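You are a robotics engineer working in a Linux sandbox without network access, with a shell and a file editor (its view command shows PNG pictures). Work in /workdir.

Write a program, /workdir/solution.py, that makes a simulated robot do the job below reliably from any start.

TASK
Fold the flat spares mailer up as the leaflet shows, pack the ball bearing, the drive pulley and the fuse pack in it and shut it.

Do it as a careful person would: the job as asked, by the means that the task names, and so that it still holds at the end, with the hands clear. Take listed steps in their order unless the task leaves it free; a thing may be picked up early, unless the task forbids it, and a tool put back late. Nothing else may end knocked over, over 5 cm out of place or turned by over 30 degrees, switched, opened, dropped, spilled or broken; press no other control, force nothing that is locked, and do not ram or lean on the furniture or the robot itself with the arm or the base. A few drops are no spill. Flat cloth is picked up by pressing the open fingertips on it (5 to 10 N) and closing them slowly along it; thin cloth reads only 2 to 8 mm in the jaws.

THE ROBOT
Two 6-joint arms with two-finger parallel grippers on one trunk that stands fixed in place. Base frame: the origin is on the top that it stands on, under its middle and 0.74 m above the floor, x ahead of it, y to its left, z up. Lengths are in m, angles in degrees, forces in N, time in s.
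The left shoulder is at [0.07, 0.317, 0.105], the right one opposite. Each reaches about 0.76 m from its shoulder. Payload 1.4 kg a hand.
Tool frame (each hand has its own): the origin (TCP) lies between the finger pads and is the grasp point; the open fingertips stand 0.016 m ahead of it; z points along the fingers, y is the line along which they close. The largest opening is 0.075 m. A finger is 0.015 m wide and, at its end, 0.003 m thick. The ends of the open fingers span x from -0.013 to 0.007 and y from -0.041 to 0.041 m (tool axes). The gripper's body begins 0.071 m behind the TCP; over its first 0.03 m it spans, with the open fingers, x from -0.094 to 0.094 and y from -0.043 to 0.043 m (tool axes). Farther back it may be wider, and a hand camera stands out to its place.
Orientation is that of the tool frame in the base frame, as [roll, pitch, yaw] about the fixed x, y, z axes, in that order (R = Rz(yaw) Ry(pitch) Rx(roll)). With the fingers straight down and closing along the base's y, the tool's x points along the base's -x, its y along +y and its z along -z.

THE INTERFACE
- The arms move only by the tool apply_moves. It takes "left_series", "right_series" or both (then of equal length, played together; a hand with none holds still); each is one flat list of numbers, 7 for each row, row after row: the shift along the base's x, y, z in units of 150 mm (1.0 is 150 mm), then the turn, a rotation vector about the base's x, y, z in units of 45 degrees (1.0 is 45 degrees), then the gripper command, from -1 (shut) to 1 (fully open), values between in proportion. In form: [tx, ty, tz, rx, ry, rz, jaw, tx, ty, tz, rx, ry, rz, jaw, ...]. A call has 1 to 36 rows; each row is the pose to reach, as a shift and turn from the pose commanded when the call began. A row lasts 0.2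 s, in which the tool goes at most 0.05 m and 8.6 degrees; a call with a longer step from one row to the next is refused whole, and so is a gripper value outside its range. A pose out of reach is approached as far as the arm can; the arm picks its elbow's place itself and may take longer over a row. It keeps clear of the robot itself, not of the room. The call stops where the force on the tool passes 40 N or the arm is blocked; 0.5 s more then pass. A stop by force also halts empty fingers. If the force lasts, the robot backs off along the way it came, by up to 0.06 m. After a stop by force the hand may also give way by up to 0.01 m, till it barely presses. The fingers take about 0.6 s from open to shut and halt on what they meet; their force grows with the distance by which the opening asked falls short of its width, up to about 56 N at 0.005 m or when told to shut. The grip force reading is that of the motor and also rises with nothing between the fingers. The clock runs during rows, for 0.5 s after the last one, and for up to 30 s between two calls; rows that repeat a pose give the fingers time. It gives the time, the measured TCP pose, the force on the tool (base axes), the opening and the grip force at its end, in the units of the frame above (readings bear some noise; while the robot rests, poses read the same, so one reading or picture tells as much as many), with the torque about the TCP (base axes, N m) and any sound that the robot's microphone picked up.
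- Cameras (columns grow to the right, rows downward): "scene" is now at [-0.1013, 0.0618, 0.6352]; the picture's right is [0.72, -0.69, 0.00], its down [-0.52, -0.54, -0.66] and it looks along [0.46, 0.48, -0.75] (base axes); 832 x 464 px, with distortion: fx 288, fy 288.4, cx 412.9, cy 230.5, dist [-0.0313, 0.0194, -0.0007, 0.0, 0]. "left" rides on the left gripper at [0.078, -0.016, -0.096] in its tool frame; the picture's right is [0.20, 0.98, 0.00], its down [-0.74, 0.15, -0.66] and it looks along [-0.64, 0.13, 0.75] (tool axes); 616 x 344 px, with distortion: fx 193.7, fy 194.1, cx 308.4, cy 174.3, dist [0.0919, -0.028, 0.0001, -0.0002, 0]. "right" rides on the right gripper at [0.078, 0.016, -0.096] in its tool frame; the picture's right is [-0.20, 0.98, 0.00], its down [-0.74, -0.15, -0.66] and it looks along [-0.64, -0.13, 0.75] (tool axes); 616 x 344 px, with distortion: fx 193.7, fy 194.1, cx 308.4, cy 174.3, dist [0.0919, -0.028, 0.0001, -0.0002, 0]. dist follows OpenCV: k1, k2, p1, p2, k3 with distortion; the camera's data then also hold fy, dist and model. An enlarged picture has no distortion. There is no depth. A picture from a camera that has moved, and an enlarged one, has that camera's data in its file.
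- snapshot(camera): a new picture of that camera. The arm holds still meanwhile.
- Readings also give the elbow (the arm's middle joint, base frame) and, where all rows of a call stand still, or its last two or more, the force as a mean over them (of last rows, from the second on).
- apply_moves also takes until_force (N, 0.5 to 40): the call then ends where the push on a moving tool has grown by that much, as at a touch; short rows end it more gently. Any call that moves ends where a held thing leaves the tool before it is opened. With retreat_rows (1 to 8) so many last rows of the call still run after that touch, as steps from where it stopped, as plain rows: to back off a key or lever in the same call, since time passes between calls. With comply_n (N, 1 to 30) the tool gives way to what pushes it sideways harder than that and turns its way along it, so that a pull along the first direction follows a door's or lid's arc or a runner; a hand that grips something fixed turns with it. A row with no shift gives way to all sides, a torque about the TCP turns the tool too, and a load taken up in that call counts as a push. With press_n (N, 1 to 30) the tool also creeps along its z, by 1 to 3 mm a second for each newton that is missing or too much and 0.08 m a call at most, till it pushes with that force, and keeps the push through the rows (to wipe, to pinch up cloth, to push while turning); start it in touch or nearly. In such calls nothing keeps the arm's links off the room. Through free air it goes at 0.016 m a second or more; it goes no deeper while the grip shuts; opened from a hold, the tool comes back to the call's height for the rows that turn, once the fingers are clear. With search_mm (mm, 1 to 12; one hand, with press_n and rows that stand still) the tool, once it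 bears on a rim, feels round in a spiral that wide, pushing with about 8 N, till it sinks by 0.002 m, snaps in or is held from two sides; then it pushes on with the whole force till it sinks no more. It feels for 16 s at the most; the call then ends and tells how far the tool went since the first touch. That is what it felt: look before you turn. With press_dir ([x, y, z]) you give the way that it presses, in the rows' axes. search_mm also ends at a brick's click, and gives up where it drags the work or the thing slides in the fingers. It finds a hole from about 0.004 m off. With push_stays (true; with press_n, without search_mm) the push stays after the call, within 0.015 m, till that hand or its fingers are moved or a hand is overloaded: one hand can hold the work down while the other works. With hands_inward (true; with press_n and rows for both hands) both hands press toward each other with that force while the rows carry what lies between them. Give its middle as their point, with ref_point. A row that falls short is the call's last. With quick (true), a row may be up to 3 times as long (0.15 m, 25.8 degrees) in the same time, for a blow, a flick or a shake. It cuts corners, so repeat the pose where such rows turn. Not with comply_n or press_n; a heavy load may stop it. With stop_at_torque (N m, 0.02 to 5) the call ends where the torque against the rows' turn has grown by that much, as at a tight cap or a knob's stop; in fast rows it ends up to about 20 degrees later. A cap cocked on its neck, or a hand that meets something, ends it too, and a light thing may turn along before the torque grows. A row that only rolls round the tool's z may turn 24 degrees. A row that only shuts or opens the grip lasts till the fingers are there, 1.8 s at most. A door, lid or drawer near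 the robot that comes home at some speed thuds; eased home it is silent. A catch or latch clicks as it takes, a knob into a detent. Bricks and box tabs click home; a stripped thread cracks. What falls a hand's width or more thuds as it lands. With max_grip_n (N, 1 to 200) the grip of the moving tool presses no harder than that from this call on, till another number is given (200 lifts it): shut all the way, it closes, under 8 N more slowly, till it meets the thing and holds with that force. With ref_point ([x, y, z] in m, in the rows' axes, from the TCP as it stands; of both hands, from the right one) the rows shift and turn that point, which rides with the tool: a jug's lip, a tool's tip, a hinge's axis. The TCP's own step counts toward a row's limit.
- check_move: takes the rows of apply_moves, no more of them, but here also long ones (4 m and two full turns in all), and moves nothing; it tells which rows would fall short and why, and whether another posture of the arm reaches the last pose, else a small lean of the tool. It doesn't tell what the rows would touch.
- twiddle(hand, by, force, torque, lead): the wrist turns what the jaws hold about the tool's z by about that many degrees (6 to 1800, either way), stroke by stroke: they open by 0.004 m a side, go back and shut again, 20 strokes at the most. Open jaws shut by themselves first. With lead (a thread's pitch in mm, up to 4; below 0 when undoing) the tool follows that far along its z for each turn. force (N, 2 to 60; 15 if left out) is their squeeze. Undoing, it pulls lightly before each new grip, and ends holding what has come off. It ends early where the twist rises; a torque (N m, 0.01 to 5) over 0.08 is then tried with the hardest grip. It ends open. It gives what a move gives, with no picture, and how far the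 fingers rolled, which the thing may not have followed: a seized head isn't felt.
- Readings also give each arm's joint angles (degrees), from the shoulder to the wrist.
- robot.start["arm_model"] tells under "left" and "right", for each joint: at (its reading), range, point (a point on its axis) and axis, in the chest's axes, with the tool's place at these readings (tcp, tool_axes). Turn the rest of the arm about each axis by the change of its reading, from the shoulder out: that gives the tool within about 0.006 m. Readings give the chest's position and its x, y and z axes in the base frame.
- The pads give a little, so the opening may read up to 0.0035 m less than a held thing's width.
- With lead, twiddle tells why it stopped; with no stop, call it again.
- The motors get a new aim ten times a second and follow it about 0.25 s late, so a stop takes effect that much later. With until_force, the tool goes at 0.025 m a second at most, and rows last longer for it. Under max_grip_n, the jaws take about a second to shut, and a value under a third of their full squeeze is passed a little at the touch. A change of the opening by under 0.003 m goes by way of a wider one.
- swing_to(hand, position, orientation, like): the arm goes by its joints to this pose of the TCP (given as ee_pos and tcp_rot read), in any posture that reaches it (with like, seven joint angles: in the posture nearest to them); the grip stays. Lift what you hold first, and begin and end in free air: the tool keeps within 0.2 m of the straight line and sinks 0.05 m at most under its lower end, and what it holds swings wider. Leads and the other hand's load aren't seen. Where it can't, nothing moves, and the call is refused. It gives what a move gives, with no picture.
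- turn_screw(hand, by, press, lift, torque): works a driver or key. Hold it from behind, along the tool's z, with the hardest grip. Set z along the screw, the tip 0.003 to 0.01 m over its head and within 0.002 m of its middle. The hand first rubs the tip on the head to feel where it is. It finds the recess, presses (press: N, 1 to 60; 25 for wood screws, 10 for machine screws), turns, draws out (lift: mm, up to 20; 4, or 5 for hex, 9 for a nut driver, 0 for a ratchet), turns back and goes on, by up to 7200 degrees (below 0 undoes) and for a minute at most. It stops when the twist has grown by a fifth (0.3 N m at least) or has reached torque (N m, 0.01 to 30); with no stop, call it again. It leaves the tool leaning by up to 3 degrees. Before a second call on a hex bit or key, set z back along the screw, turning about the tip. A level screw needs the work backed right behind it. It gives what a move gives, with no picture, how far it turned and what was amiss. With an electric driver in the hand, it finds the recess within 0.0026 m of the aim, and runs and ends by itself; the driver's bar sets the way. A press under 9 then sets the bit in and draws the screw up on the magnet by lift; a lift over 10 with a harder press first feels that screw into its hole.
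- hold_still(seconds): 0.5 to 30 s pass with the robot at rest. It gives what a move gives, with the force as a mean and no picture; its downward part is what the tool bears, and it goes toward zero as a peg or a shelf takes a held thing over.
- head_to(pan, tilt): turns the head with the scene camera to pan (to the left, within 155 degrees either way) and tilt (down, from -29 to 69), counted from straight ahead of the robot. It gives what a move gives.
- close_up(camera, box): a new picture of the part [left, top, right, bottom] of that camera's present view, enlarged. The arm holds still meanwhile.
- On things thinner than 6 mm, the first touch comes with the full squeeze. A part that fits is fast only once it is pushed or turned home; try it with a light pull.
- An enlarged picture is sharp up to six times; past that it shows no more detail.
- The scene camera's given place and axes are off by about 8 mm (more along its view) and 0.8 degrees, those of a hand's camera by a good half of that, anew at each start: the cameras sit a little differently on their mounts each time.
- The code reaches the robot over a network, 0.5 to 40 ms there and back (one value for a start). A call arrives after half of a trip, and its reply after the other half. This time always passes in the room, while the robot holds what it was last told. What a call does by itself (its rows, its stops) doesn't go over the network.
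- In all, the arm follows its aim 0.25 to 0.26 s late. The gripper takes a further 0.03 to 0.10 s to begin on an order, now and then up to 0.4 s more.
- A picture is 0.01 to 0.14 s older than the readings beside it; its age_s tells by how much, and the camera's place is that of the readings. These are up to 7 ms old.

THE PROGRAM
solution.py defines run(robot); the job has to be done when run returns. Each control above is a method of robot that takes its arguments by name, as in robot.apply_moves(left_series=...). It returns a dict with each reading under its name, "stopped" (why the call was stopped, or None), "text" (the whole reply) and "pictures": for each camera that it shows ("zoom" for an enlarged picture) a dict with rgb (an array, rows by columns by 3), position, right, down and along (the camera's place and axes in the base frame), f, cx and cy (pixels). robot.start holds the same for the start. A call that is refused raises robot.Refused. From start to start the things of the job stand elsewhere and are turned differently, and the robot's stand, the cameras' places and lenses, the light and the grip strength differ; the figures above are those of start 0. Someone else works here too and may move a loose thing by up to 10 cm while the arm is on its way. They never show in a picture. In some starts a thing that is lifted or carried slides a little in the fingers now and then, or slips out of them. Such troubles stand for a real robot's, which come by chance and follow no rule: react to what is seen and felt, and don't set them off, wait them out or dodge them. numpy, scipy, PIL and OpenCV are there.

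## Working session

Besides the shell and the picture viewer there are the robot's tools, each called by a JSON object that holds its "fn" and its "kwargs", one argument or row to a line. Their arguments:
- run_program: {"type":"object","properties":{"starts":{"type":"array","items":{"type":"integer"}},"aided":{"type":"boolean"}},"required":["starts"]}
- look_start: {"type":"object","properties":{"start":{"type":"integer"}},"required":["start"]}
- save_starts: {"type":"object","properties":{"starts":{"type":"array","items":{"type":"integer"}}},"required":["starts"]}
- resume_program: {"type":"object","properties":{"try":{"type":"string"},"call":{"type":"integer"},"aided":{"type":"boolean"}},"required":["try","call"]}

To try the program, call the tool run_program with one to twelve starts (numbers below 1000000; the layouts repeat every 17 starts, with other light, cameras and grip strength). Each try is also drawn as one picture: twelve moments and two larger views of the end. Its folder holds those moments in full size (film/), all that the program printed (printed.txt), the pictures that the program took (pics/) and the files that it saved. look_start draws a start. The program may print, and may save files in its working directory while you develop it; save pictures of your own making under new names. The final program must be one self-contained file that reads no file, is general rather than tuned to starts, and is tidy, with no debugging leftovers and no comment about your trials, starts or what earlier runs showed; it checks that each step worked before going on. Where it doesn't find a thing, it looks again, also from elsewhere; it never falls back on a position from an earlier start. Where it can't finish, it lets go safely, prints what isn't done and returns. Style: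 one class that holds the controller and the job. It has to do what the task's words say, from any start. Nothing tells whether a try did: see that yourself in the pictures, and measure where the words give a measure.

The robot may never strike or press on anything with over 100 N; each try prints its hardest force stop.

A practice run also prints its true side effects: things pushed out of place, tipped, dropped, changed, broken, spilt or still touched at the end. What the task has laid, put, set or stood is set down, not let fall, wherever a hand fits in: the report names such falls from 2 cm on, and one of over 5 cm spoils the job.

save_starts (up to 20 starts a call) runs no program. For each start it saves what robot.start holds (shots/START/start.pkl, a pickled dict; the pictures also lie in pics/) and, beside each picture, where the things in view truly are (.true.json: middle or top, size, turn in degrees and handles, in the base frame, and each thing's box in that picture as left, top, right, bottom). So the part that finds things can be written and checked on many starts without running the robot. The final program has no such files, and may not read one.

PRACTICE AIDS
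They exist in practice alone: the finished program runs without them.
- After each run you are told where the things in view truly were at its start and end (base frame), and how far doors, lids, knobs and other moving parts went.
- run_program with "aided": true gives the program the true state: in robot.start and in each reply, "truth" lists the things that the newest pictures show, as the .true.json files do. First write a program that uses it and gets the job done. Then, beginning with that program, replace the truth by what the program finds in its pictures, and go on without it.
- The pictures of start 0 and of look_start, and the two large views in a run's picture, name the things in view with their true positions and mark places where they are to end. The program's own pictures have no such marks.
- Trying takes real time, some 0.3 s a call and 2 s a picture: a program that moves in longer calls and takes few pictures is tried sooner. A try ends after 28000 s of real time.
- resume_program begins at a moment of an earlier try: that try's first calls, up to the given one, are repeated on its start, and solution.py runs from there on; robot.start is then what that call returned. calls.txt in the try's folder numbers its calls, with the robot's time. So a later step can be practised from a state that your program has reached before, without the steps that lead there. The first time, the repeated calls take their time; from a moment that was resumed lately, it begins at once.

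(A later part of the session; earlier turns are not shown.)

```bash
cd /workdir; cat src/f_job.py src/c_blank.py; cat dev/hook.py dev/mk.py dev/full.py dev/sum.sh dev/ang.py
```

```text
    # ------------------------------------------------------------ the job

    def observe(self, *options):
        """Finds the mailer anew. Each option bounds some creases; the one best borne out gives their angles."""
        options = options or ({},)
        extremes = [{**self.angles, **{name: bounds[end] for name, bounds in ranges.items()}}
                    for ranges in options for end in (0, 1)]
        points = np.vstack([apply(flat_frame(self.place) @ folding(name, angles), EDGES[name][0])
                            for name in PANELS for angles in extremes])
        for slide, margin in ((32, vec(12, 0, 0)), (112, vec(100, 100, 0))):
            view = self.look_at(np.vstack([points - margin, points + margin]))
            fits = [(*fit_mailer(view, self.place, self.angles, ranges, slide), ranges) for ranges in options]
            [self.compare(*fit) for fit in fits]  # DEV
            _, borne, place, angles, ranges = max(fits, key=lambda fit: fit[0])
            if borne > 0.88:
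                break
        if borne < 0.7:
            raise Failed('the mailer is not to be made out')
        self.place = place
        self.angles.update({name: angles[name] for name in ranges})

    def recentre(self):
        """Slides the mailer back to the work spot if it has strayed."""
        goal = self.spot + self.arms_offset()
        if norm((goal - self.place) / (16, 28, 8)) < 1:
            return
        self.say('recentre', goal - self.place)  # DEV
        standing = [hand for hand in HANDS if self.angles[hand + ' side'] > 60]
        if not standing:
            return self.drag_blank()
        hand = max(standing, key=lambda hand: self.room(hand, [self.side_grip(hand, 88, -10, -25)]))
        self.go(hand, dict(self.side_grip(hand, 88, -10, -25), jaw=36, point=(0, 0, 0), swing=True),
                self.side_grip(hand, 88, -10, 20), dict(jaw=0, rows=5))
        self.place = goal
        self.go(hand, dict(self.side_grip(hand, 88, -10, 20), speed=40), dict(rows=2), dict(jaw=25, rows=3),
                self.side_grip(hand, 88, -10, -25))
        self.rest()
        self.observe()

    def attempt(self, step, *arguments):
        """Runs a step and takes the hands away. Tells whether it ran through."""
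        try:
            step(*arguments)
            self.rest()
            return True
        except (Failed, self.robot.Refused) as trouble:
            print(f'A step was cut short: {trouble}')
            self.say('TROUBLE', step.__name__, str(trouble)[:160])  # DEV
            self.let_go()
            return False

    def insist(self, step, least, *options):
        """Repeats a step till the picture shows the creases folded as far as `least` asks."""
        for tries_left in range(3, -1, -1):
            wanting = [name for name, angle in least.items() if self.angles[name] < angle]
            if not wanting:
                return
            if not tries_left:
                raise Failed(f'the {wanting[0]} does not stay folded')
            if tries_left < 3: self.again(wanting)  # DEV
            self.recentre()
            self.attempt(step)
            self.observe(*options)

    def clear_spot(self):
        """Chooses the work spot, and parks the parts that lie on it or on the blank's way there."""
        def merit(spot):
            pose = flat_frame(spot)
            tray = footprint(apply(pose, EDGES['base'][0]))
            cramped = (self.clear[footprint(apply(pose, OUTLINE), apply(pose, ELBOW_ROOM))] < 10).sum()
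            return min(self.inland[tray].min(), 15) - cramped / 40 - abs(spot - WORK_SPOT).sum() / 4

        self.spot = max((WORK_SPOT + (-y / 6, y, y / 9) for y in range(-30, 61, 15)), key=merit)
        first, last = (apply(flat_frame(place), BLANK_MIDDLE) for place in (self.place, self.spot))
        turn = wrap(self.spot[2] - self.place[2])
        poses = [frame(first + min(1, share) * (last - first), rot(z=self.place[2] + max(0, share - 1) * turn))
                 for share in np.linspace(0, 2, 41)]
        from_work = distance_from(footprint(*[apply(pose, OUTLINE - BLANK_MIDDLE) for pose in poses],
                                            apply(flat_frame(self.spot), ELBOW_ROOM)))
        self.say('spot', self.spot);self.drawmap('map.png', from_work == 0)  # DEV
        for name in sorted(self.parts, key=lambda name: norm((self.parts[name] - self.spot)[:2]), reverse=True):
            for _ in range(4):
                if name not in self.parts:
                    self.seek_part(name)
                if on_map(from_work, self.parts[name]) > 34 or self.attempt(self.park, name, from_work):
                    break

    def fold_sides(self):
        pried = {hand for hand in HANDS if self.attempt(self.pry_side, hand)}

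        def step():
            if hand not in pried:
                self.pry_side(hand)
            pried.discard(hand)
            self.raise_side(hand)

        self.observe({hand + ' side': (0, 15) for hand in HANDS})
        for hand in HANDS:
            self.insist(step, {hand + ' side': 80},
                        {hand + ' side': (0, 95), hand + ' front ear': (-50, 5), hand + ' back ear': (-50, 5)})

    def fold_ears(self):
        for hand in HANDS[::-1]:
            for end in ('back', 'front'):
                name = f'{hand} {end} ear'
                self.insist(lambda: self.fold_ear(hand, end), {name: 87}, {**STANDING_SIDES, name: (-50, 110)})

    def fold_front(self):
        def lift():
            self.slip_under('right', 64, -144, 165, 52, 90)
            self.raise_front('right')

        self.WATCH = ('front', 'top', 'inner', 'right front ear', 'right side')  # DEV
        self.insist(lift, dict(front=28, inner=40), dict(front=(0, 70), inner=(0, 75)))
        self.clicks = 0
        for hand in ('right', 'left', 'right'):
            if hand == 'left': self.again('latch')  # DEV
            self.recentre()
            self.attempt(self.roll_front, hand)
            self.observe(dict(front=(88, 90), top=(84, 86), inner=(94, 96)),
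                         dict(front=(30, 75), top=(0, 60), inner=(40, 110)))
            if self.angles['front'] < 82:
                self.clicks = 0
            elif self.clicks > 1:
                break
        if self.angles['front'] < 82:
            raise Failed("the front wall's tabs do not take")
        self.angles.update(front=89.5, top=84, inner=95.5,
                           **{f'{hand} {name}': 89.5 for hand in HANDS for name in ('side', 'front ear')})

    def fold_back(self):
        def step():
            self.slip_under('right', 55, 270, -15, 56, 75)
            self.raise_back('right')

        self.WATCH = ('back', 'lid', 'flap')  # DEV
        self.insist(step, dict(back=25, flap=60), dict(back=(0, 60), flap=(0, 90)))

    def fold_wings(self):
        for wing in HANDS:
            name = wing + ' wing'
            self.insist(lambda: self.fold_wing(wing, wing), {name: 58}, {'back': (20, 55), name: (0, 85)})
        for wing in HANDS:
            name = wing + ' wing'
            self.insist(lambda: self.fold_wing(OTHER[wing], wing), {name: 80}, {'back': (20, 55), name: (50, 100)})

    def packed(self, name):
        """Whether the head sees a part in the tray, clear of where the wings and the flap go."""
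        view = self.look_at(apply(flat_frame(self.place), circle(120, 20)))
        if not self.see_part(name, view, self.place, CARD, within=7):
            return False
        x, y, _ = apply(np.linalg.inv(flat_frame(self.place)), self.parts[name] * (1, 1, 0))
        return abs(x) < 60 and -31 < y < 44

    def pack(self):
        for name in PARTS:
            for tries_left in range(5, -1, -1):
                if not tries_left:
                    raise Failed(f'the {name} would not go into the mailer')
                if name not in self.parts:
                    self.seek_part(name)
                self.recentre()
                self.attempt(self.put_in, name)
                self.observe()
                if self.packed(name):
                    break

    def shut(self):
        options = (dict(back=(80, 91), lid=(70, 96), flap=(84, 96)), dict(back=(35, 80), lid=(40, 85), flap=(80, 85)),
                   dict(back=(28, 60), lid=(0, 20), flap=(80, 85)))
        self.WATCH = ('back', 'lid', 'flap', 'left side')  # DEV
        for tries in range(3):
            if tries: self.again('shut')  # DEV
            if self.angles['back'] + self.angles['lid'] < 160:
                self.recentre()
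                self.attempt(self.shut_lid, 'right')
                self.observe(*options)
            if self.angles['back'] + self.angles['lid'] >= 160 and self.attempt(self.press_lid, 'right'):
                self.observe(*options)
                if self.angles['back'] + self.angles['lid'] > 172:
                    return
        raise Failed('the lid does not stay shut')
    # ------------------------------------------------------------ the flat blank

    def at(self, x, y, z):
        """A point of the box frame in the base frame."""
        return apply(flat_frame(self.place), (x, y, z))

    def toward(self, x, y, z):
        return rot(z=self.place[2]) @ vec(x, y, z)

    def hold(self, hand, turn=0.0, lean=0.0, toward=90.0, tilt=0.0):
        """Tool axes against the box: headings count from the lid's side round to the other hand's.

        `tilt` then swings the fingers toward the lid.
        """
        side = SIDE[hand]
        return rot(z=self.place[2]) @ rot(x=tilt) @ rot(z=90) @ pointing(side * turn, lean, side * toward)

    def arms_offset(self):
        """How far the place where the head sees the hands at work lies from where their motors tell."""
        spot = vec(*WORK_SPOT[:2], 20)
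        return np.mean([spot - forward(hand, self.solve(hand, spot, pointing(0, 20, 90 * SIDE[hand])))[:3, 3]
                        for hand in HANDS], 0) * (1, 1, 0)

    def drag_blank(self):
        """Slides and turns the blank under the fingertips to the work spot."""
        for _ in range(12):
            if not self.locate_blank():
                raise Failed('the blank is not to be seen')
            middle = apply(flat_frame(self.place), BLANK_MIDDLE)
            shift = apply(flat_frame(self.spot), BLANK_MIDDLE) + self.arms_offset() - middle
            turn = wrap(self.spot[2] - self.place[2])
            self.say('drag', shift, turn)  # DEV
            if norm(shift) < 12 and abs(turn) < 4:
                return
            turn /= np.ceil(abs(turn) / 72 + 1e-6)
            tracks = self.drag_tracks(middle, shift, turn) if norm(shift) < 90 else {}
            if len(tracks) < 2:
                tracks = self.drag_tracks(middle, shift, 0)
            self.attempt(self.drag_along, tracks)
        raise Failed('the blank would not come to the work spot')

    def drag_tracks(self, middle, shift, turn):
        """For each hand that can follow it, the track of a spot on its side of the blank."""
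        def tracks_round(centre):
            tracks = {}
            for hand in HANDS:
                spot = centre + rot(z=-turn / 2) @ vec(0, -100 * SIDE[hand], 0)
                track = [middle + share * shift + rot(z=share * turn) @ (spot - middle)
                         for share in np.linspace(0, 1, 7)]
                axes = pointing(20 * SIDE[hand], 15, 75 * SIDE[hand])
                reach = norm((track - ARM_BASE[hand])[:, :2])
                if (self.room(hand, [dict(to=p, axes=axes) for p in track]) > 8 and 140 < reach.min()
                        and reach.max() < 480 and on_map(self.inland, track) > 12):
                    tracks[hand] = track, axes
            return tracks

        centres = sorted((self.at(0, y, CARD) for y in range(-55, 60, 10)), key=lambda p: abs(p[0] - 270))
        tracks = max(map(tracks_round, centres), key=len)
        if not tracks and not turn:
            raise Failed('the blank is out of reach')
        return tracks

    def drag_along(self, tracks):
        self.move(**{hand: dict(to=track[0] + (0, 0, 55), axes=axes, swing=True)
                     for hand, (track, axes) in tracks.items()})
        if not all([self.sight_blank(hand) for hand in tracks]):
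            return
        paths = {}
        for hand, (track, _) in tracks.items():
            pulls = [2.8 * unit(b - a) + (0, 0, -5) for a, b in zip(track, track[1:])]
            paths[hand] = [dict(to=track[0] + (0, 0, 12), jaw=0, swing=True), dict(to=track[0], speed=25),
                           dict(force=(0, 0, -5), rows=2), dict(force=pulls[0])]
            paths[hand] += [dict(to=p, force=pull) for p, pull in zip(track[1:], pulls)] + [dict(rows=2)]
        self.move(**paths)
        for _ in range(3):
            behind = {hand: (track[-1] - self.tip(hand)) * (1, 1, 0) for hand, (track, _) in tracks.items()}
            if max(map(norm, behind.values())) < 4:
                break
            self.move(**{hand: dict(to=self.target(hand)[:3, 3] + gap.clip(-15, 15)) for hand, gap in behind.items()})
        self.move(**{hand: dict(to=self.tip(hand), force=(0, 0, -3)) for hand in tracks})

    def calibrate(self):
        """Learns both arms' errors by looking at the blank from poses like those of the work."""
        self.sightings = {hand: [] for hand in HANDS}
        for x, y, z, *hold in CALIBRATION_POSES:
            self.move(**{hand: dict(to=self.at(SIDE[hand] * x, y, z), axes=self.hold(hand, *hold), jaw=0, swing=True)
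                         for hand in HANDS})
            self.settle(*HANDS, within=9)
            for hand in HANDS:
                self.sight_blank(hand)
        if min(len(self.sightings[hand]) for hand in HANDS) < 5:
            raise Failed('the hand cameras do not make out the blank')
        self.rest()



import pickle,json,base64,zlib,time,traceback
np.set_printoptions(precision=1,suppress=True,linewidth=200)
W=dict;ONCE=True;L,R_='left','right'
class Dev(MailerJob):
    def __init__(s,robot):
        s.n=0;s.T={};super().__init__(robot)
        if STATE:
            d=pickle.loads(zlib.decompress(base64.b64decode(STATE)));s.__dict__.update(d)
            if s.overview: s.overview['rgb']=np.zeros((464,832,3),np.float32)
        s.tr(robot.start)
    def tr(s,r):
        for t in r.get('truth') or []: s.T[t['name'].replace('flat spares mailer ','')]=t
        N=[t['name'][19:] for t in r.get('truth') or []]
        if 'lid' in N and 'back wall' not in N and 'back wall' in s.T:
            t=s.T['lid'];d=vec(*t['centre'])-t['pivot'];s.T['back wall']['now']=float(np.degrees(np.arctan2(d[2],d@np.cross((0,0,1),t['axis'])))%360-t['now'])
    def call(s,c,**k):
        r=super().call(c,**k);s.n+=1;s.tr(r)
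        if c=='apply_moves':
            for l in r['text'].split('\n'):
                if not l.startswith(('clock','left_','right_','chest','head','left joints','right joints','stops so far')): s.out(f'  >>{s.n} '+l[:200])
        with open('log.jsonl','a') as f: f.write(json.dumps({'n':s.n,'c':c,'r':{k:v for k,v in r.items() if k not in('pictures','text','truth')},'T':s.T,**{k:{h:list(v) for h,v in getattr(s,k).items()} for k in('aim','command','way','force')}})+'\n')
        return r
    def out(s,l):
        if not QUIET: print(l)
        with open('say.txt','a') as f: f.write(l+'\n')
    def note(s,*a):
        with open('say.txt','a') as f: f.write(f'  ({s.n}) '+' '.join(' '.join(f'{x:.1f}' if isinstance(x,float) else str(x) for x in a).split())+'\n')
    def look(s,camera,box=None):
        v=super().look(camera,box)
        cv2.imwrite(f'v{s.n:03d}.png',v['rgb'][...,::-1].astype(np.uint8))
        pickle.dump({**v,'rgb':None,'camera':camera,'state':s.state()},open(f'v{s.n:03d}.pkl','wb'));return v
    def state(s):
        d={k:v for k,v in s.__dict__.items() if k!='robot'};d['reading']={k:v for k,v in s.reading.items() if k not in('pictures','text','truth','arm_model')}
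        if s.overview: d['overview']={**s.overview,'rgb':None}
        return d
    NAMES={'front':'front wall','top':'wall top','inner':'inner wall','back':'back wall','flap':'lid flap','left wing':'left lid wing','right wing':'right lid wing'}
    def tang(s): return {k:s.T[s.NAMES.get(k,k)]['now'] for k in CREASES}
    def traw(s):
        a=s.tang();P=np.array([apply(folding(k,a),(c[1],c[2],1.6)) for k,c in CREASES.items()]);Q=1e3*np.array([s.T[s.NAMES.get(k,k)]['pivot'] for k in CREASES])
        i=[0,1,2,3,4,5,6,7];m=s.T['flat spares mailer']
        return least_squares(lambda x:(apply(flat_frame(x),P[i])-Q[i])[:,:2].ravel(),[m['centre'][0]*1e3,m['centre'][1]*1e3,m['yaw']],loss='cauchy').x
    def tie(s): s.link=flat_frame(s.place)@np.linalg.inv(flat_frame(s.traw()))
    def tplace(s):
        f=s.link@flat_frame(s.traw());return vec(f[0,3],f[1,3],heading(f[:,0]))
    def true(s): s.place=s.tplace();s.angles=s.tang()
    def trace(s,h,name,*path):
        o=''
        for l in path:
            try: s.go(h,l)
            except Failed: s.say(o);raise
            p=s.box(s.tip(h));F=rot(z=-s.place[2])@s.reading[h+"_force"];a=s.tang();q=apply(np.linalg.inv(flat_frame(s.tplace())@folding(name,a)),s.tip(h))
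            o+=f'{q[0]:.0f},{q[1]:.1f},{q[2]:.1f} F{F[0]:.0f},{F[1]:.0f},{F[2]:.0f} '+'/'.join(f'{a[k]:.0f}' for k in (s.WATCH or [name]))+' ;'+str(s.n)+' '
        s.say(o)
    WATCH=()
    def again(s,w):
        s.say('AGAIN',w);print('again',s.n,w)
        if ONCE: raise Failed('once')
    def compare(s,ev,borne,place,angles,ranges):
        sh=lambda k:''.join(w[0] for w in k.split()) if ' ' in k else k
        if not s.T: return s.out(f'  obs {place} {ev:.0f} {borne:.2f} '+' '.join(f'{sh(k)}{angles[k]:.0f}' for k in ranges))
        t=s.tang();s.out(' '.join((f'  obs{s.n} {place} err{place-s.tplace()} {ev:.0f} {borne:.2f} '+' '.join(f'{sh(k)}={t[k]:.0f}{angles[k]-t[k]:+.0f}' for k in ranges)).split()))
    def observe(s,*r): super().observe(*r);s.keep()
    def where(s):
        s.out('  parts '+' '.join(f"{k[0]}{apply(np.linalg.inv(flat_frame(s.traw())),1e3*vec(*s.T[k]['centre']))}t{s.T[k]['tilt']}" for k in PARTS if k in s.T))
    def drawmap(s,name='map.png',extra=None):
        im=plan_view(s.overview,MAP_GRID,0)*.7;im[s.bare]+=(0,50,0);im[s.clear<0]+=(120,0,0);im[abs(s.inland-4)<3]=255
        if extra is not None: im[extra]+=(0,0,90)
        im=im.clip(0,255).astype(np.uint8)
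        for p in s.parts.values(): cv2.circle(im,tuple(map(int,to_map(p))),7,(255,255,0),1)
        cv2.imwrite(name,im.transpose(1,0,2)[::-1,::-1,::-1])
    def keep(s):
        with open('states.pkl','ab') as f: pickle.dump(s.state(),f)
    def track(s,h,miss,extra):
        I=lambda v:','.join(f'{x:.0f}' for x in rot(z=-s.place[2])@v)
        o=f'{s.n}: e{I(miss)} F{I(s.force[h])} '+('/'.join(f'{s.tang()[k]:.0f}' for k in s.WATCH) if s.T else '')
        s.out(o) if s.WATCH else s.note(o)
    def box(s,p): return apply(np.linalg.inv(flat_frame(s.place)),p)
    def pic(s,m=150,y0=-150,y1=150,z=60): return s.look_at([s.at(x,y,zz) for x in(-m,m) for y in(y0,y1) for zz in(0,z)])
    def say(s,*a,h=()):
        o=f'[{s.n}] '+' '.join(f'{x:.1f}' if isinstance(x,float) else str(x) for x in a)
        for k in ([h] if isinstance(h,str) else h if s.place is not None else ()): o+=f' {k[0]}:{s.box(s.tip(k))} F{np.round(rot(z=-s.place[2])@s.reading[k+"_force"]).astype(int)} o{s.opening(k):.0f}'
        m=s.T.get('flat spares mailer')
        if m: o+=f' | {m["centre"][0]*1e3:.0f},{m["centre"][1]*1e3:.0f},{m["centre"][2]*1e3:.0f},{m["yaw"]:.0f},{m["tilt"]} '+' '.join(''.join(w[0] for w in k.split())+f'={t["now"]:.0f}' for k,t in sorted(s.T.items()) if 'now' in t and abs(t['now']-getattr(s,'was',{}).get(k,0))>0.7)
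        s.was={k:(t['now'] if abs(t['now']-getattr(s,'was',{}).get(k,0))>0.7 else getattr(s,'was',{}).get(k,0)) for k,t in s.T.items() if 'now' in t}
        s.out(' '.join(o.split()).replace('[ ','[').replace(' ]',']'))
        with open('states.pkl','ab') as f: pickle.dump(s.state(),f)
def run(robot):
    s=Dev(robot)
    try: main(s)
    except Failed as e: s.say('FAILED',str(e)[:150],h=HANDS if s.place is not None else ());print('FAILED',s.n,str(e)[:100])
    s.say('end t=',s.reading['clock'])
import sys,glob,pickle,zlib,base64,os
# mk.py exp.py [run call]
s=''.join(open(f).read() for f in sorted(glob.glob('/workdir/src/[a-y]_*.py')));st=None
if len(sys.argv)>2:
    f=open(glob.glob(f'/workdir/runs/{sys.argv[2]}*')[0]+'/states.pkl','rb')
    while f.peek(1):
        d=pickle.load(f)
        if d['n']==int(sys.argv[3]): st=base64.b64encode(zlib.compress(pickle.dumps(d))).decode()
    assert st
open('/workdir/solution.py','w').write(s+open('/workdir/dev/hook.py').read()+open(sys.argv[1]).read()+f'\nQUIET={bool(os.environ.get("Q"))}\nSTATE={st!r}\n')


ONCE=False
def main(s):
    s.survey();s.clear_spot();s.say('cleared');s.drag_blank();s.say('dragged');s.calibrate();s.locate_blank()
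    if s.T: s.tie()
    s.say('calibrated')
    for f in (s.fold_sides,s.fold_ears,s.fold_front,s.fold_back,s.fold_wings,s.pack,s.shut): f();s.say('OK',f.__name__)
    s.where();print('DONE')
# sum.sh run [pattern]
for d in /workdir/runs/$1*; do echo "== $(basename $d)"; grep -E "TROUBLE|AGAIN|FAILED|leant|end t|recentre|thud${2:+|$2}" $d/say.txt | sed 's/np.float[36][24]//g;s/array//g;s/ | [-0-9].*//' | cut -c1-${W:-170} | uniq | head -${N:-14}; done
# ang.py run a b : true panel angles per call
exec(open('/workdir/dev/env.py').read())
for l in log(sys.argv[1]):
    if int(sys.argv[2])<=l['n']<=int(sys.argv[3]):
        T=l['T'];m=T['flat spares mailer']
        print(l['n'],(1e3*vec(*m['centre'])).round(),m['yaw'],m['tilt'],' '.join(''.join(w[0] for w in k.split())+f'={t["now"]:.0f}' for k,t in sorted(T.items()) if 'now' in t))
```

```bash
cd /workdir; cat src/a_track.py src/a_view.py src/c_bench.py
```

```text
def panel_edges(name):
    """Points and directions along a panel's cut edges, in the flat blank."""
    points, directions = along_polygon(np.array([(x, y, CARD / 2) for x, y in PANELS[name]]), 4)
    cut = np.ones(len(points), bool)
    for child, (parent, x, y, outward) in CREASES.items():
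        if name in (child, parent):
            cut &= abs((points - (x, y, 0)) @ rot(z=outward)[:, 0]) > 0.8
    if name == 'base':
        return points, directions, cut, np.zeros(len(points), bool)
    _, x, y, outward = CREASES[name]
    return points, directions, cut, abs((points - (x, y, 0)) @ rot(z=outward)[:, 0]) < 0.8


EDGES = {name: panel_edges(name) for name in PANELS}
HULLS = {name: ConvexHull(corners).equations for name, corners in PANELS.items()}


def mailer_edges(angles, eye, hide=True):
    """The mailer's edges as seen from `eye`, in the box frame: points, directions and which are in sight."""
    poses = {name: folding(name, angles) for name in PANELS}
    eyes = {name: (eye - pose[:3, 3]) @ pose[:3, :3] for name, pose in poses.items()}
    parts = []
    for name, (points, directions, cut, crease) in EDGES.items():
        outward, angle = directions @ rot(z=90), angles.get(name, 0)
        shows_cut = ((eyes[name] - points) * outward).sum(1, keepdims=True) > 0
        face = np.where(shows_cut, 0, vec(0, 0, np.sign(eyes[name][2])))
        corner = outward * np.tan(np.radians(min(angle, 90) / 2)) - (0, 0, 1)
        shows_crease = name in MIDDLE_PANELS and angle > 30 and min(unit(eyes[panel])[2] for panel in (name, CREASES[name][0])) < -0.3
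        parts.append((apply(poses[name], points + CARD / 2 * np.where(crease[:, None], corner, face)),
                      directions @ poses[name][:3, :3].T, cut | crease & shows_crease, np.full(len(points), name)))
    points, directions, seen, owners = map(np.concatenate, zip(*parts))
    for name, pose in poses.items() if hide else ():
        local = (points - pose[:3, 3]) @ pose[:3, :3]
        depth = (CARD / 2 - local[:, 2]) * np.sign(eyes[name][2])
        crossing = local + (eyes[name] - local) * (depth / (abs(depth) + abs(eyes[name][2])))[:, None]
        inside = (crossing[:, :2] @ HULLS[name][:, :2].T + HULLS[name][:, 2]).max(1) < 0
        seen &= ~(inside & (depth > 0.3) & (owners != name))
    return points, directions, seen


def edge_maps(view):
    """How clearly the picture shows an edge, from 0 to 1, for eight headings of its normal."""
    light = np.log(cv2.GaussianBlur(view['rgb'], (0, 0), 1) + 25)
    light = np.dstack([light.mean(-1), 1.5 * (light[..., 0] - light[..., 2])])
    down, right = np.gradient(light, axis=(0, 1))
    power = np.array([cv2.GaussianBlur(((right * np.cos(a) + down * np.sin(a)) ** 2).sum(-1), (0, 0), 1.3)
                      for a in np.arange(8) * np.pi / 8])
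    return (power / (power + max(10 * np.median(power), 3e-4))).astype(np.float32), power


def normal_bins(normals):
    return np.round(np.arctan2(normals[:, 1], normals[:, 0]) * 8 / np.pi).astype(int) % 8


def fit_mailer(view, place, angles, ranges, slide=36):
    """Fits the part-folded mailer's place and creases to a picture.

    The creases in `ranges` are searched between their bounds, the others are only trimmed. Gives
    the weight of the evidence, the share of the edges that the picture bears out, the place and the angles.
    """
    sharp, power = edge_maps(view)
    ridges = sharp * power / (maximum_filter(power, (1, 7, 7)) + 1e-9)
    size = vec(*sharp.shape[:0:-1]) - 1

    def edges_in_view(place, angles):
        camera = np.linalg.inv(flat_frame(place)) @ view['pose']
        points, directions, seen = mailer_edges(angles, camera[:3, 3])
        pixels, normals = edge_normals(view, points, directions, camera)
        weights = seen * in_picture(view, pixels) * norm(project(view, points + directions, camera) - pixels)
        return points, pixels, normals, weights

    def support(pixels, normals, weights):
        columns, rows = np.moveaxis(np.round(pixels.clip(0, size)).astype(int), -1, 0)
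        return (soft[normal_bins(normals), rows, columns] - 0.2) @ weights

    def best_place(place, angles, slide, step):
        points, _, normals, weights = edges_in_view(place, angles)
        used, steps = weights > 0, np.arange(-slide, slide + 0.1, step)
        shifts = np.array([(x, y, 0) for x in steps for y in steps])
        scores = np.array([support(project(view, apply(flat_frame(place + (0, 0, turn)), points[used])
                                           + shifts[:, None]), normals[used], weights[used]) for turn in steps / 2.5])
        turn, shift = np.unravel_index(scores.argmax(), scores.shape)
        return place + shifts[shift] + (0, 0, steps[turn] / 2.5)

    angles = {**angles, **{name: np.clip(angles[name], *bounds) for name, bounds in ranges.items()}}
    for reach, step in ((slide, 4), (6, 1.5)):
        soft = gaussian_filter(ridges, (0, 0.6 * step, 0.6 * step))
        place = best_place(place, angles, reach, step)
        for name, (low, high) in ranges.items():
            angles[name] = max(np.arange(low, high + 0.1, 2.5),
                               key=lambda angle: support(*edges_in_view(place, {**angles, name: angle})[1:]))

    first = x = np.append(place, list(angles.values()))
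    spread = np.append((20, 20, 10), [4 + np.ptp(ranges.get(name, 0)) / 5 for name in angles])
    for reach in (6, 4, 3):
        _, pixels, normals, weights = edges_in_view(x[:3], dict(zip(angles, x[3:])))
        offsets = np.arange(-reach, reach + 0.1, 0.25)
        line = pixels[:, None] + offsets[:, None] * normals[:, None]
        where = [normal_bins(normals)[:, None] + 0 * offsets, line[..., 1], line[..., 0]]
        peaks = map_coordinates(power, where, order=1).argmax(1)
        clear = map_coordinates(sharp, where, order=1).max(1)
        good = (weights > 0) & (clear > 0.35) & (abs(offsets[peaks]) < reach)
        edges = pixels + offsets[peaks, None] * normals
        eye = apply(np.linalg.inv(flat_frame(x)), view['pose'][:3, 3])

        def misfit(x):
            points = apply(flat_frame(x), mailer_edges(dict(zip(angles, x[3:])), eye, hide=False)[0])
            gaps = ((project(view, points) - edges) * normals).sum(1) * np.sqrt(weights) * clear
            return np.append(gaps[good], 2 * (x - first) / spread)

        x = least_squares(misfit, x, loss='soft_l1', x_scale=spread, max_nfev=4).x
    evidence = weights @ (clear * np.exp(-offsets[peaks] ** 2 / 8) - 0.45)
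    return evidence, weights @ (clear > 0.4) / (weights.sum() + 1e-6), x[:3], dict(zip(angles, x[3:]))



def circle(radius, *heights):
    return np.array([rot(z=angle) @ (radius, 0, z) for z in heights for angle in range(0, 360, 15)])


MAST = vec(0, 0, 0), vec(-110, 0, 400)
# Where the hands come down to the bench while they fold, in the box frame.
ELBOW_ROOM = np.array([(x, y, 0) for x, y in ((290, -35), (290, 115), (-290, 115), (-290, -35), (-140, -60), (-140, -170),
                                              (150, -170), (150, -60))])
PART_HEIGHT = 18.0
# For each part: two sums of log red, green and blue that both pass 1 on its colour, the
# coloured shape, its width in the jaws, and its place and the hand's turn in the box.
PARTS = {'ball bearing': dict(tint=[(3.5, -7, 3.5), (2.8, -2.8, 0)], width=47, slot=(-39, -19, 0),
                              shape=circle(19.5, PART_HEIGHT)),
         'drive pulley': dict(tint=[(-1.9, 0, 1.9), (0, -3.6, 3.6)], width=44, slot=(39, -17, 0),
                              shape=circle(22, 0, PART_HEIGHT)),
         'fuse pack': dict(tint=[(-4, 4, 0), (0, 4, -4)], width=40, slot=(0, 31, 90),
                           shape=np.vstack([circle(4, 2, PART_HEIGHT - 2) + (x, y, 0) for x in (-31, 31) for y in (-16, 16)]))}


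def square_grid(middle, half, step):
    steps = np.arange(-half, half + 0.1, step)
    return np.stack(np.meshgrid(steps, steps), -1) + middle[:2]


def find_part(view, name, grid, floor=0.0):
    """Fits a part's outline to each blob of its colour. Gives pairs of misfit and place, the best first."""
    part, eye, top = PARTS[name], view['pose'][:3, 3], floor + PART_HEIGHT
    colour = (np.log(plan_view(view, grid, top) + 12) @ np.transpose(part['tint'])).min(-1)
    ways, blobs, found = circle(1, 0)[:, :2].T, [], []
    for level in (0.6, 1, 1.5):
        coloured = cv2.GaussianBlur(colour, (0, 0), 0.8) > level
        joined = cv2.dilate(coloured.astype(np.uint8), np.ones((int(14 / norm(grid[0, 1] - grid[0, 0])),) * 2))
        labels = cv2.connectedComponents(joined)[1] * coloured
        blobs += [grid[window][labels[window] == i + 1] for i, window in enumerate(find_objects(labels))]
    for blob in blobs:
        extents = np.ptp(blob @ ways, axis=0)
        if extents.min() < 10 or not 24 < extents.max() < 130:
            continue

        def misfit(place):
            rays = apply(flat_frame(place), part['shape']) + (0, 0, floor) - eye
            return ((eye + rays * (top - eye[2]) / rays[:, 2:])[:, :2] @ ways).max(0) - (blob @ ways).max(0)

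        fit = min((least_squares(misfit, [*blob.mean(0), yaw], loss='soft_l1', max_nfev=15) for yaw in (0, 60, 120)),
                  key=lambda fit: fit.cost)
        found.append((np.sqrt((fit.fun ** 2).mean()), fit.x))
    return sorted(found, key=lambda pair: pair[0])


def arm_shadow(view, joints):
    """The part of the map that the arms and the mast hide from the head, or stand on."""
    rods = [(*MAST, 50)]
    for hand, q in joints.items():
        pivots, _, pose = arm_chain(hand, q)
        foot = ARM_BASE[hand] * (1, 1, 0)
        rods += [(foot - (15, 70, 0), foot - (15, -70, 0), 55), (foot, pivots[1], 60), (pivots[1], pivots[2], 60),
                 (pivots[2], pivots[3], 70), (pivots[3], pivots[4], 60), (pivots[4], apply(pose, (-44, 0, -90)), 80),
                 (pivots[4], apply(pose, (80, 0, -110)), 35), (pivots[4], pose[:3, 3], 55)]
    rays = unit(np.dstack([MAP_GRID, np.zeros(MAP_GRID.shape[:2])]) - view['pose'][:3, 3])
    hidden = np.zeros(rays.shape[:2], bool)
    for a, b, radius in rods:
        for ball in np.linspace(a, b, 9) - view['pose'][:3, 3]:
            hidden |= rays @ ball > np.sqrt(max(ball @ ball - radius ** 2, 0))
    return hidden


def footprint(*outlines):
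    mask = np.zeros(MAP_GRID.shape[:2], np.uint8)
    for outline in outlines:
        cv2.fillPoly(mask, [to_map(outline)], 1)
    return mask > 0


def on_map(values, points):
    return sample(values, to_map(np.atleast_2d(points))).min()


def distance_from(mask):
    return MAP_STEP * cv2.distanceTransform((~mask).astype(np.uint8), cv2.DIST_L2, 5)


def bare_bench(plans, rim):
    """Wide patches where any of the plans is smooth and of the colour that they show on `rim`."""
    logs = [np.log(cv2.GaussianBlur(plan, (0, 0), 1) + 12) for plan, _ in plans]
    usual = np.median(np.vstack([light[seen & rim] for light, (_, seen) in zip(logs, plans)]), 0)
    bare = np.zeros(rim.shape, bool)
    for light, (_, seen) in zip(logs, plans):
        off, slope = light - usual, np.hypot(*np.gradient(light.mean(-1)))
        bare |= seen & (np.ptp(off, axis=-1) < 0.16) & (abs(off.mean(-1)) < 0.6) & (slope < 0.035)
    _, labels, stats, _ = cv2.connectedComponentsWithStats((distance_from(~bare) > 14).astype(np.uint8))
    return bare & (distance_from((labels > 0) & (stats[labels, cv2.CC_STAT_AREA] > 500)) < 20)


    # ------------------------------------------------------------ the bench and the parts

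    def outlooks(self):
        """Looks over the bench from one head pose after another, then again with an arm out of the way."""
        self.rest()
        for pan in (HEAD_POSE['pan'], 55, -50):
            self.turn_head(pan, HEAD_POSE['tilt'])
            yield
        for hand, side in SIDE.items():
            self.go(hand, to=vec(230, 20 * side, 150), axes=pointing(62 * side, 25, 62 * side), swing=True)
            self.turn_head(-55 * side, 50)
            yield
            self.rest(hand)

    def see_part(self, name, view, near, floor=0.0, within=3.5):
        """Takes a part's place from a near or enlarged picture, if that shows it whole."""
        found = find_part(view, name, square_grid(near, 150, 1.0), floor)
        self.note('see', name, *found[:1])  # DEV
        if found and found[0][0] < within:
            self.parts[name] = found[0][1]
            return True
        return False

    def spot_parts(self):
        """Takes a closer look at whatever has the colour of a missing part in the overview."""
        for name in [name for name in PARTS if name not in self.parts]:
            tried = []
            for _, place in find_part(self.overview, name, square_grid(vec(250, 0), 850, 2.5)):
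                if len(tried) < 3 and all(norm((place - other)[:2]) > 50 for other in tried):
                    tried.append(place)
                    if self.see_part(name, self.look_at(apply(flat_frame(place), circle(75, 9))), place):
                        break

    def survey(self):
        """Finds the blank and the parts, and maps the bench's edges and what stands on it."""
        plans = []
        for _ in self.outlooks():
            if self.place is None:
                self.locate_blank()
            plan = plan_view(self.overview, MAP_GRID, 0)
            hidden = arm_shadow(self.overview, {hand: self.joints(hand) for hand in HANDS})
            plans.append((plan, (distance_from(plan.sum(-1) == 0) > 12) & ~hidden))
            self.spot_parts()
            if len(plans) >= 3 and len(self.parts) == len(PARTS) and self.place is not None:
                break
        self.rest()
        self.turn_head(**HEAD_POSE)
        if self.place is None:
            raise Failed('the flat mailer is not to be seen')
        from_blank = distance_from(footprint(apply(flat_frame(self.place), OUTLINE)))
        from_parts = distance_from(footprint(*[apply(flat_frame(place), circle(30, 0)) for place in self.parts.values()]))
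        self.bare = bare_bench(plans, abs(from_blank - 32) < 20)
        corners = MAP_GRID[self.bare]
        bench = footprint(corners[ConvexHull(corners).vertices])
        self.inland = distance_from(~bench) - distance_from(bench)
        clutter = np.any([seen for _, seen in plans], 0) & ~self.bare
        clutter &= (self.inland > 12) & (from_blank > 20) & (from_parts > 35)
        self.clear = distance_from(distance_from(~clutter) > 10) - 10

    def seek_part(self, name):
        self.parts.pop(name, None)
        for _ in self.outlooks():
            self.spot_parts()
            if name in self.parts:
                break
        self.rest()
        self.turn_head(**HEAD_POSE)
        if name not in self.parts:
            raise Failed(f'the {name} is not to be seen')

    def grip_room(self, hand, name, spot, axes):
        """How much room a hand has at a part on the bench: to its joints' ends, itself, the mast and other things."""
        pose = frame((*spot[:2], 4), axes)
        bulk = apply(pose, [(94, 0, -110), (6, 52, -90), (6, -52, -90), (-94, 52, -90), (-94, -52, -90), (-44, 0, -240)])
        fingers = apply(pose, [(x, y, 0) for x in (-20, 6) for y in (-45, 45)])[:, :2]
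        return min(3 * self.room(hand, [dict(to=pose[:3, 3] + (0, 0, z), axes=axes) for z in (0, 80)]),
                   norm((bulk - ARM_BASE[hand])[:, :2]).min() - 60,
                   norm(bulk[:, None] - np.linspace(*MAST, 12)).min() - 45,
                   on_map(self.clear, bulk) + 5,
                   *[2 * norm(fingers - place[:2]).min() - 60 for other, place in self.parts.items() if other != name])

    def best_grip(self, name, spot, hands=HANDS, leans=(0, 12, 24, 36), turns=range(0, 360, 20)):
        """The room, hand, turn and lean of the best grip on a part that lies at this spot."""
        def merit(room, hand, turn, lean):
            outward = spot[:2] - ARM_BASE[hand][:2]
            return min(room, 40) + min(room, 80) / 10 - lean / 2 - norm(outward) / 30 - abs(wrap(turn - heading(outward))) / 20

        return max(((self.grip_room(hand, name, spot, pointing(turn, lean, turn)), hand, turn, lean)
                    for hand in hands for turn in turns for lean in leans), key=lambda grip: merit(*grip))

    def pick_up(self, name, floor=0.0):
        """Grips a part and lifts it a little. Gives the hand and its lean."""
        square, first = name == 'fuse pack', self.parts[name]
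        room, hand, turn, lean = self.best_grip(name, first, **dict(turns=first[2] + vec(0, 180)) if square else {})
        self.say('pick', name, first, room, hand, turn, lean)  # DEV
        if room < -10:
            raise Failed(f'the {name} is out of reach')

        def above(height):
            x, y, yaw = self.parts[name]
            twist = turn + square * wrap(2 * (yaw - first[2])) / 2
            return dict(to=vec(x, y, floor + height), axes=pointing(twist, lean, twist))

        self.go(hand, **above(80), jaw=OPEN, point=GRIP_POINT, swing=True)
        for height in (34, 4):
            self.settle(hand, within=2)
            if not self.angles['front'] and height > 4:
                self.sight_blank(hand)
            if not self.see_part(name, self.look(hand), first, floor, within=5):
                del self.parts[name]
                raise Failed(f'the {name} is no longer there')
            if norm((self.parts[name] - first)[:2]) > 40:
                raise Failed(f'the {name} has moved')
            self.go(hand, above(self.target(hand)[2, 3] - floor), above(height))
        self.go(hand, dict(rows=1), dict(jaw=0, rows=7), dict(rows=2))
        self.say('gripped', self.parts[name], self.tip(hand), self.opening(hand))  # DEV
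        self.check_grip(hand, name)
        self.carrying = hand
        self.go(hand, above(40))
        return hand, lean

    def check_grip(self, hand, name):
        if abs(self.opening(hand) - PARTS[name]['width']) > 9:
            self.parts.pop(name)
            raise Failed(f'the {name} is not in the fingers')

    def set_down(self, hand, name, spot, axes):
        """Lowers the held part onto a spot, allowing for how it sits in the fingers, and lets go."""
        height = self.target(hand)[2, 3]
        self.settle(hand, within=2)
        self.check_grip(hand, name)
        tip, slid = self.tip(hand), 0.0
        if self.see_part(name, self.look(hand), tip, tip[2] - 4):
            slid = np.clip((self.parts[name] - tip)[:2] @ axes[:2, 0], -12, 12)
        self.say('slid', slid)  # DEV
        aim = spot - slid * axes[:, 0] * (1, 1, 0)
        self.go(hand, dict(to=vec(*aim[:2], height)), dict(to=aim + (0, 0, 14)),
                dict(to=aim + (0, 0, 3), force=(0, 0, -1), speed=25), dict(rows=2))
        self.carrying = None
        self.parts[name] = vec(*spot[:2], heading(axes[:, 0]))
        self.go(hand, dict(jaw=PARTS[name]['width'] + 9, rows=5), dict(rows=3), *self.lift(hand, 80))

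    def park(self, name, from_work):
        """Sets a part down on bare bench, clear of the work and within easy reach."""
        hand, lean = self.pick_up(name)
        reach = norm(MAP_GRID - ARM_BASE[hand][:2])
        room = np.min([from_work - 45, self.inland - 50, self.clear - 70, distance_from(~self.bare) - 15, reach - 160,
                       430 - reach, norm(MAP_GRID) - 110,
                       *[norm(MAP_GRID - place[:2]) - 85 for other, place in self.parts.items() if other != name]], 0)
        merit = np.minimum(room, 15) - norm(MAP_GRID - self.parts[name][:2]) / 60
        choices = []
        for _ in range(6):
            spot = MAP_GRID.reshape(-1, 2)[merit.argmax()]
            grip_room, _, turn, _ = self.best_grip(name, spot, [hand], [lean])
            choices.append((merit.max() + min(grip_room, 25), *spot, turn))
            merit[norm(MAP_GRID - spot) < 50] = -np.inf
        _, x, y, turn = max(choices)
        self.say('park', max(choices))  # DEV
        self.go(hand, to=vec(x, y, 45), axes=pointing(turn, lean, turn), swing=True)
        self.set_down(hand, name, vec(x, y, 0), pointing(turn, lean, turn))

    def put_in(self, name):
        hand, lean = self.pick_up(name)
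        x, y, turn = PARTS[name]['slot']
        axes = self.hold(hand, turn, lean, turn)
        near = norm((self.parts[name] - self.at(0, 40, 0))[:2]) < 280
        self.go(hand, *self.lift(hand, 85 if near else 40), dict(to=self.at(150 * SIDE[hand], 0, 85), axes=axes, swing=True),
                dict(to=self.at(x, y, 80), swing=True), dict(to=self.at(x, y, 62)))
        self.set_down(hand, name, self.at(x, y, CARD), axes)
```

```bash
cd /workdir; for d in runs/076* runs/068*; do echo == $d; grep -B1 -A3 "over [lr]" $d/say.txt | sed 's/ | [-0-9,.]* / | /' | cut -c1-200 | head -11; done; cat dev/env.py
```

```text
== runs/076_start0
[171] -132,1.6,1.5 F-6,0,11 138/-5 ;170 -133,1.5,1.1 F-9,0,13 142/-14 ;171 | lbe=-14 lfe=-14 ls=142
[172] over l:[-57.3 2.5 24.1] F[-5 1 12] o0 | lbe=-34 lfe=-34 ls=148
obs176 [275.5 18.9 -89.4] err[-0.4 -0.2 -0. ] 167 1.00 ls=88-1 lfe=-16-1 lbe=-16-0
[177] rests | lbe=-16 lfe=-16 ls=88
[182] under r:[129.2 1.5 1.8] F[7 6 0] o0 | rs=16
[185] 123,-0.4,-1.0 F13,1,12 140/-9 ;184 123,0.2,-1.2 F13,-0,15 145/-21 ;185 | rbe=-21 rfe=-21 rs=145
[186] over r:[63.4 0.6 15.7] F[9 1 11] o0 | rbe=-71 rfe=-71 rs=158
obs190 [276.2 19.2 -89.3] err[ 0.4 -0.2 0.1] 165 1.00 rs=94-1 rfe=-39-2 rbe=-39+1
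[190] OK fold_sides | rbe=-39 rfe=-39 rs=94
[193] pinched 0.1 r:[104.4 98.2 30.3] F[2 -2 1] o2 | bw=-1 lbe=-14 lfe=-14 ls=66 rbe=-18 rs=84
[195] over r:[75.5 36.5 34.4] F[-4 1 1] o2 | bw=-0 lfe=-12 rbe=155 rfe=-37 rs=80
== runs/076_start1
[192] -126,-2.1,1.0 F-8,-0,11 138/-6 ;191 -127,-2.1,1.1 F-11,-2,16 143/-16 ;192 | lbe=-16 lfe=-16 ls=143
[193] over l:[-60.8 -0.2 19.5] F[-7 0 11] o0 | lbe=-46 lfe=-46 ls=151
obs197 [268.8 13.3 -88.2] err[-0.3 0.1 -0. ] 159 1.00 ls=89-1 lfe=-22-1 lbe=-22+1
[198] rests | lbe=-22 lfe=-22 ls=89
[201] under r:[128.4 -0.9 2.2] F[7 5 -1] o0 | rs=16
[204] 122,-2.3,-1.1 F12,-0,12 141/-11 ;203 122,-2.0,-1.2 F14,-1,16 145/-20 ;204 | rbe=-20 rfe=-20 rs=145
[205] over r:[64.1 -1.3 15.9] F[9 -1 12] o0 | rbe=-72 rfe=-72 rs=159
obs209 [269.5 13.7 -88.1] err[0.5 0.1 0.1] 150 1.00 rs=94-1 rfe=-40-1 rbe=-40+1
[209] OK fold_sides | rbe=-40 rfe=-40 rs=94
[212] pinched 0.1 r:[105.8 97.8 30.8] F[0 2 2] o2 | lbe=-18 lfe=-14 ls=66 rbe=-18 rs=85
[214] over r:[77.8 36.2 35.4] F[-4 2 0] o2 | lbe=-16 lfe=-16 rbe=156 rfe=-38 rs=82
== runs/076_start10
[135] -122,-1.6,-0.2 F-11,1,12 140/-8 ;134 -123,-1.6,-0.2 F-13,1,14 145/-22 ;135 | lbe=-22 lfe=-22 ls=145
[136] over l:[-63.5 0.2 15.3] F[-7 1 11] o0 | lbe=-70 lfe=-70 ls=158
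obs140 [266.9 11.6 -89.6] err[-0.1 0. -0.2] 158 1.00 ls=94-1 lfe=-38-2 lbe=-38+2
[141] rests | lbe=-38 lfe=-38 ls=94
[146] under r:[126.5 -0.3 1.6] F[3 5 -1] o0 | 279,10,2,-90,0
[149] 126,-2.1,1.4 F9,2,11 138/-5 ;148 127,-2.2,1.6 F11,-1,15 143/-15 ;149 | rbe=-15 rfe=-15 rs=143
[150] over r:[61.2 -1.3 20.4] F[8 0 12] o0 | rbe=-38 rfe=-38 rs=149
obs154 [267. 11.9 -89.6] err[ 0. 0.3 -0.1] 157 1.00 rs=88-1 rfe=-18-1 rbe=-18+2
[154] OK fold_sides | rbe=-18 rfe=-18 rs=88
[157] pinched 0 r:[90.7 99.3 33.1] F[2 -1 3] o2 | lbe=-31 lfe=-26 ls=64 rbe=3 rs=84
[159] over r:[79.9 38.6 34.7] F[-4 2 0] o2 | lbe=-30 rbe=156
== runs/076_start6
== runs/068_start38
[108] -127,-0.6,1.0 F-8,-0,11 138/-5 ;107 -127,-0.5,1.1 F-12,-0,15 143/-16 ;108 | lbe=-16 lfe=-16 ls=143
[109] over l:[-61.7 0.3 20.8] F[-8 0 12] o0 | lbe=-34 lfe=-34 ls=148
obs113 [280.5 32.8 -87.4] err[0.3 0.2 0. ] 1.00 ls=88-1 lfe=-16-1 lbe=-16-0
[114] rests | lbe=-16 lfe=-16 ls=88
[119] under r:[128. 5.1 4.3] F[6 4 1] o0 | rs=17
[122] 126,2.6,1.2 F10,2,11 138/-5 ;121 126,2.6,0.8 F11,1,14 143/-15 ;122 | rbe=-15 rfe=-15 rs=143
[123] over r:[62.1 2.9 21.1] F[8 0 12] o0 | rbe=-33 rfe=-33 rs=148
obs127 [279.9 33.2 -87.3] err[-0.1 0.1 0.2] 1.00 rs=88-1 rfe=-16-1 rbe=-16-0
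[130] pinched 0 r:[90.8 99.3 31.6] F[3 -3 0] o2 | lbe=-14 lfe=-13 ls=66 rbe=4 rfe=-16 rs=84
[132] over r:[80.2 39. 34.4] F[-6 3 0] o2 | rbe=156 rs=82
obs137 [279.7 23.5 -88.4] err[-0.3 -0.1 -0.1] 1.00 ls=84-1 rs=82-1 rbe=93-1
import pickle,json,time,sys,glob
exec(''.join(open(f).read() for f in sorted(glob.glob('/workdir/src/[a-y]_*.py'))))
np.set_printoptions(precision=1,suppress=True,linewidth=200)
def rd(r): return glob.glob(f'/workdir/runs/{r}*')[0]
def log(r): return [json.loads(l) for l in open(rd(r)+'/log.jsonl')]
def job(state):
    j=MailerJob.__new__(MailerJob);j.__dict__.update(state);j.say=j.note=lambda *a,**k:print(*a);return j
def view(r,n):
    v=pickle.load(open(rd(r)+f'/v{n:03d}.pkl','rb'));v['rgb']=cv2.imread(rd(r)+f'/v{n:03d}.png')[...,::-1].astype(np.float32);return v,job(v['state'])
def states(r):
    f=open(rd(r)+'/states.pkl','rb');o={}
    while f.peek(1): d=pickle.load(f);o[d['n']]=d
    return o
```

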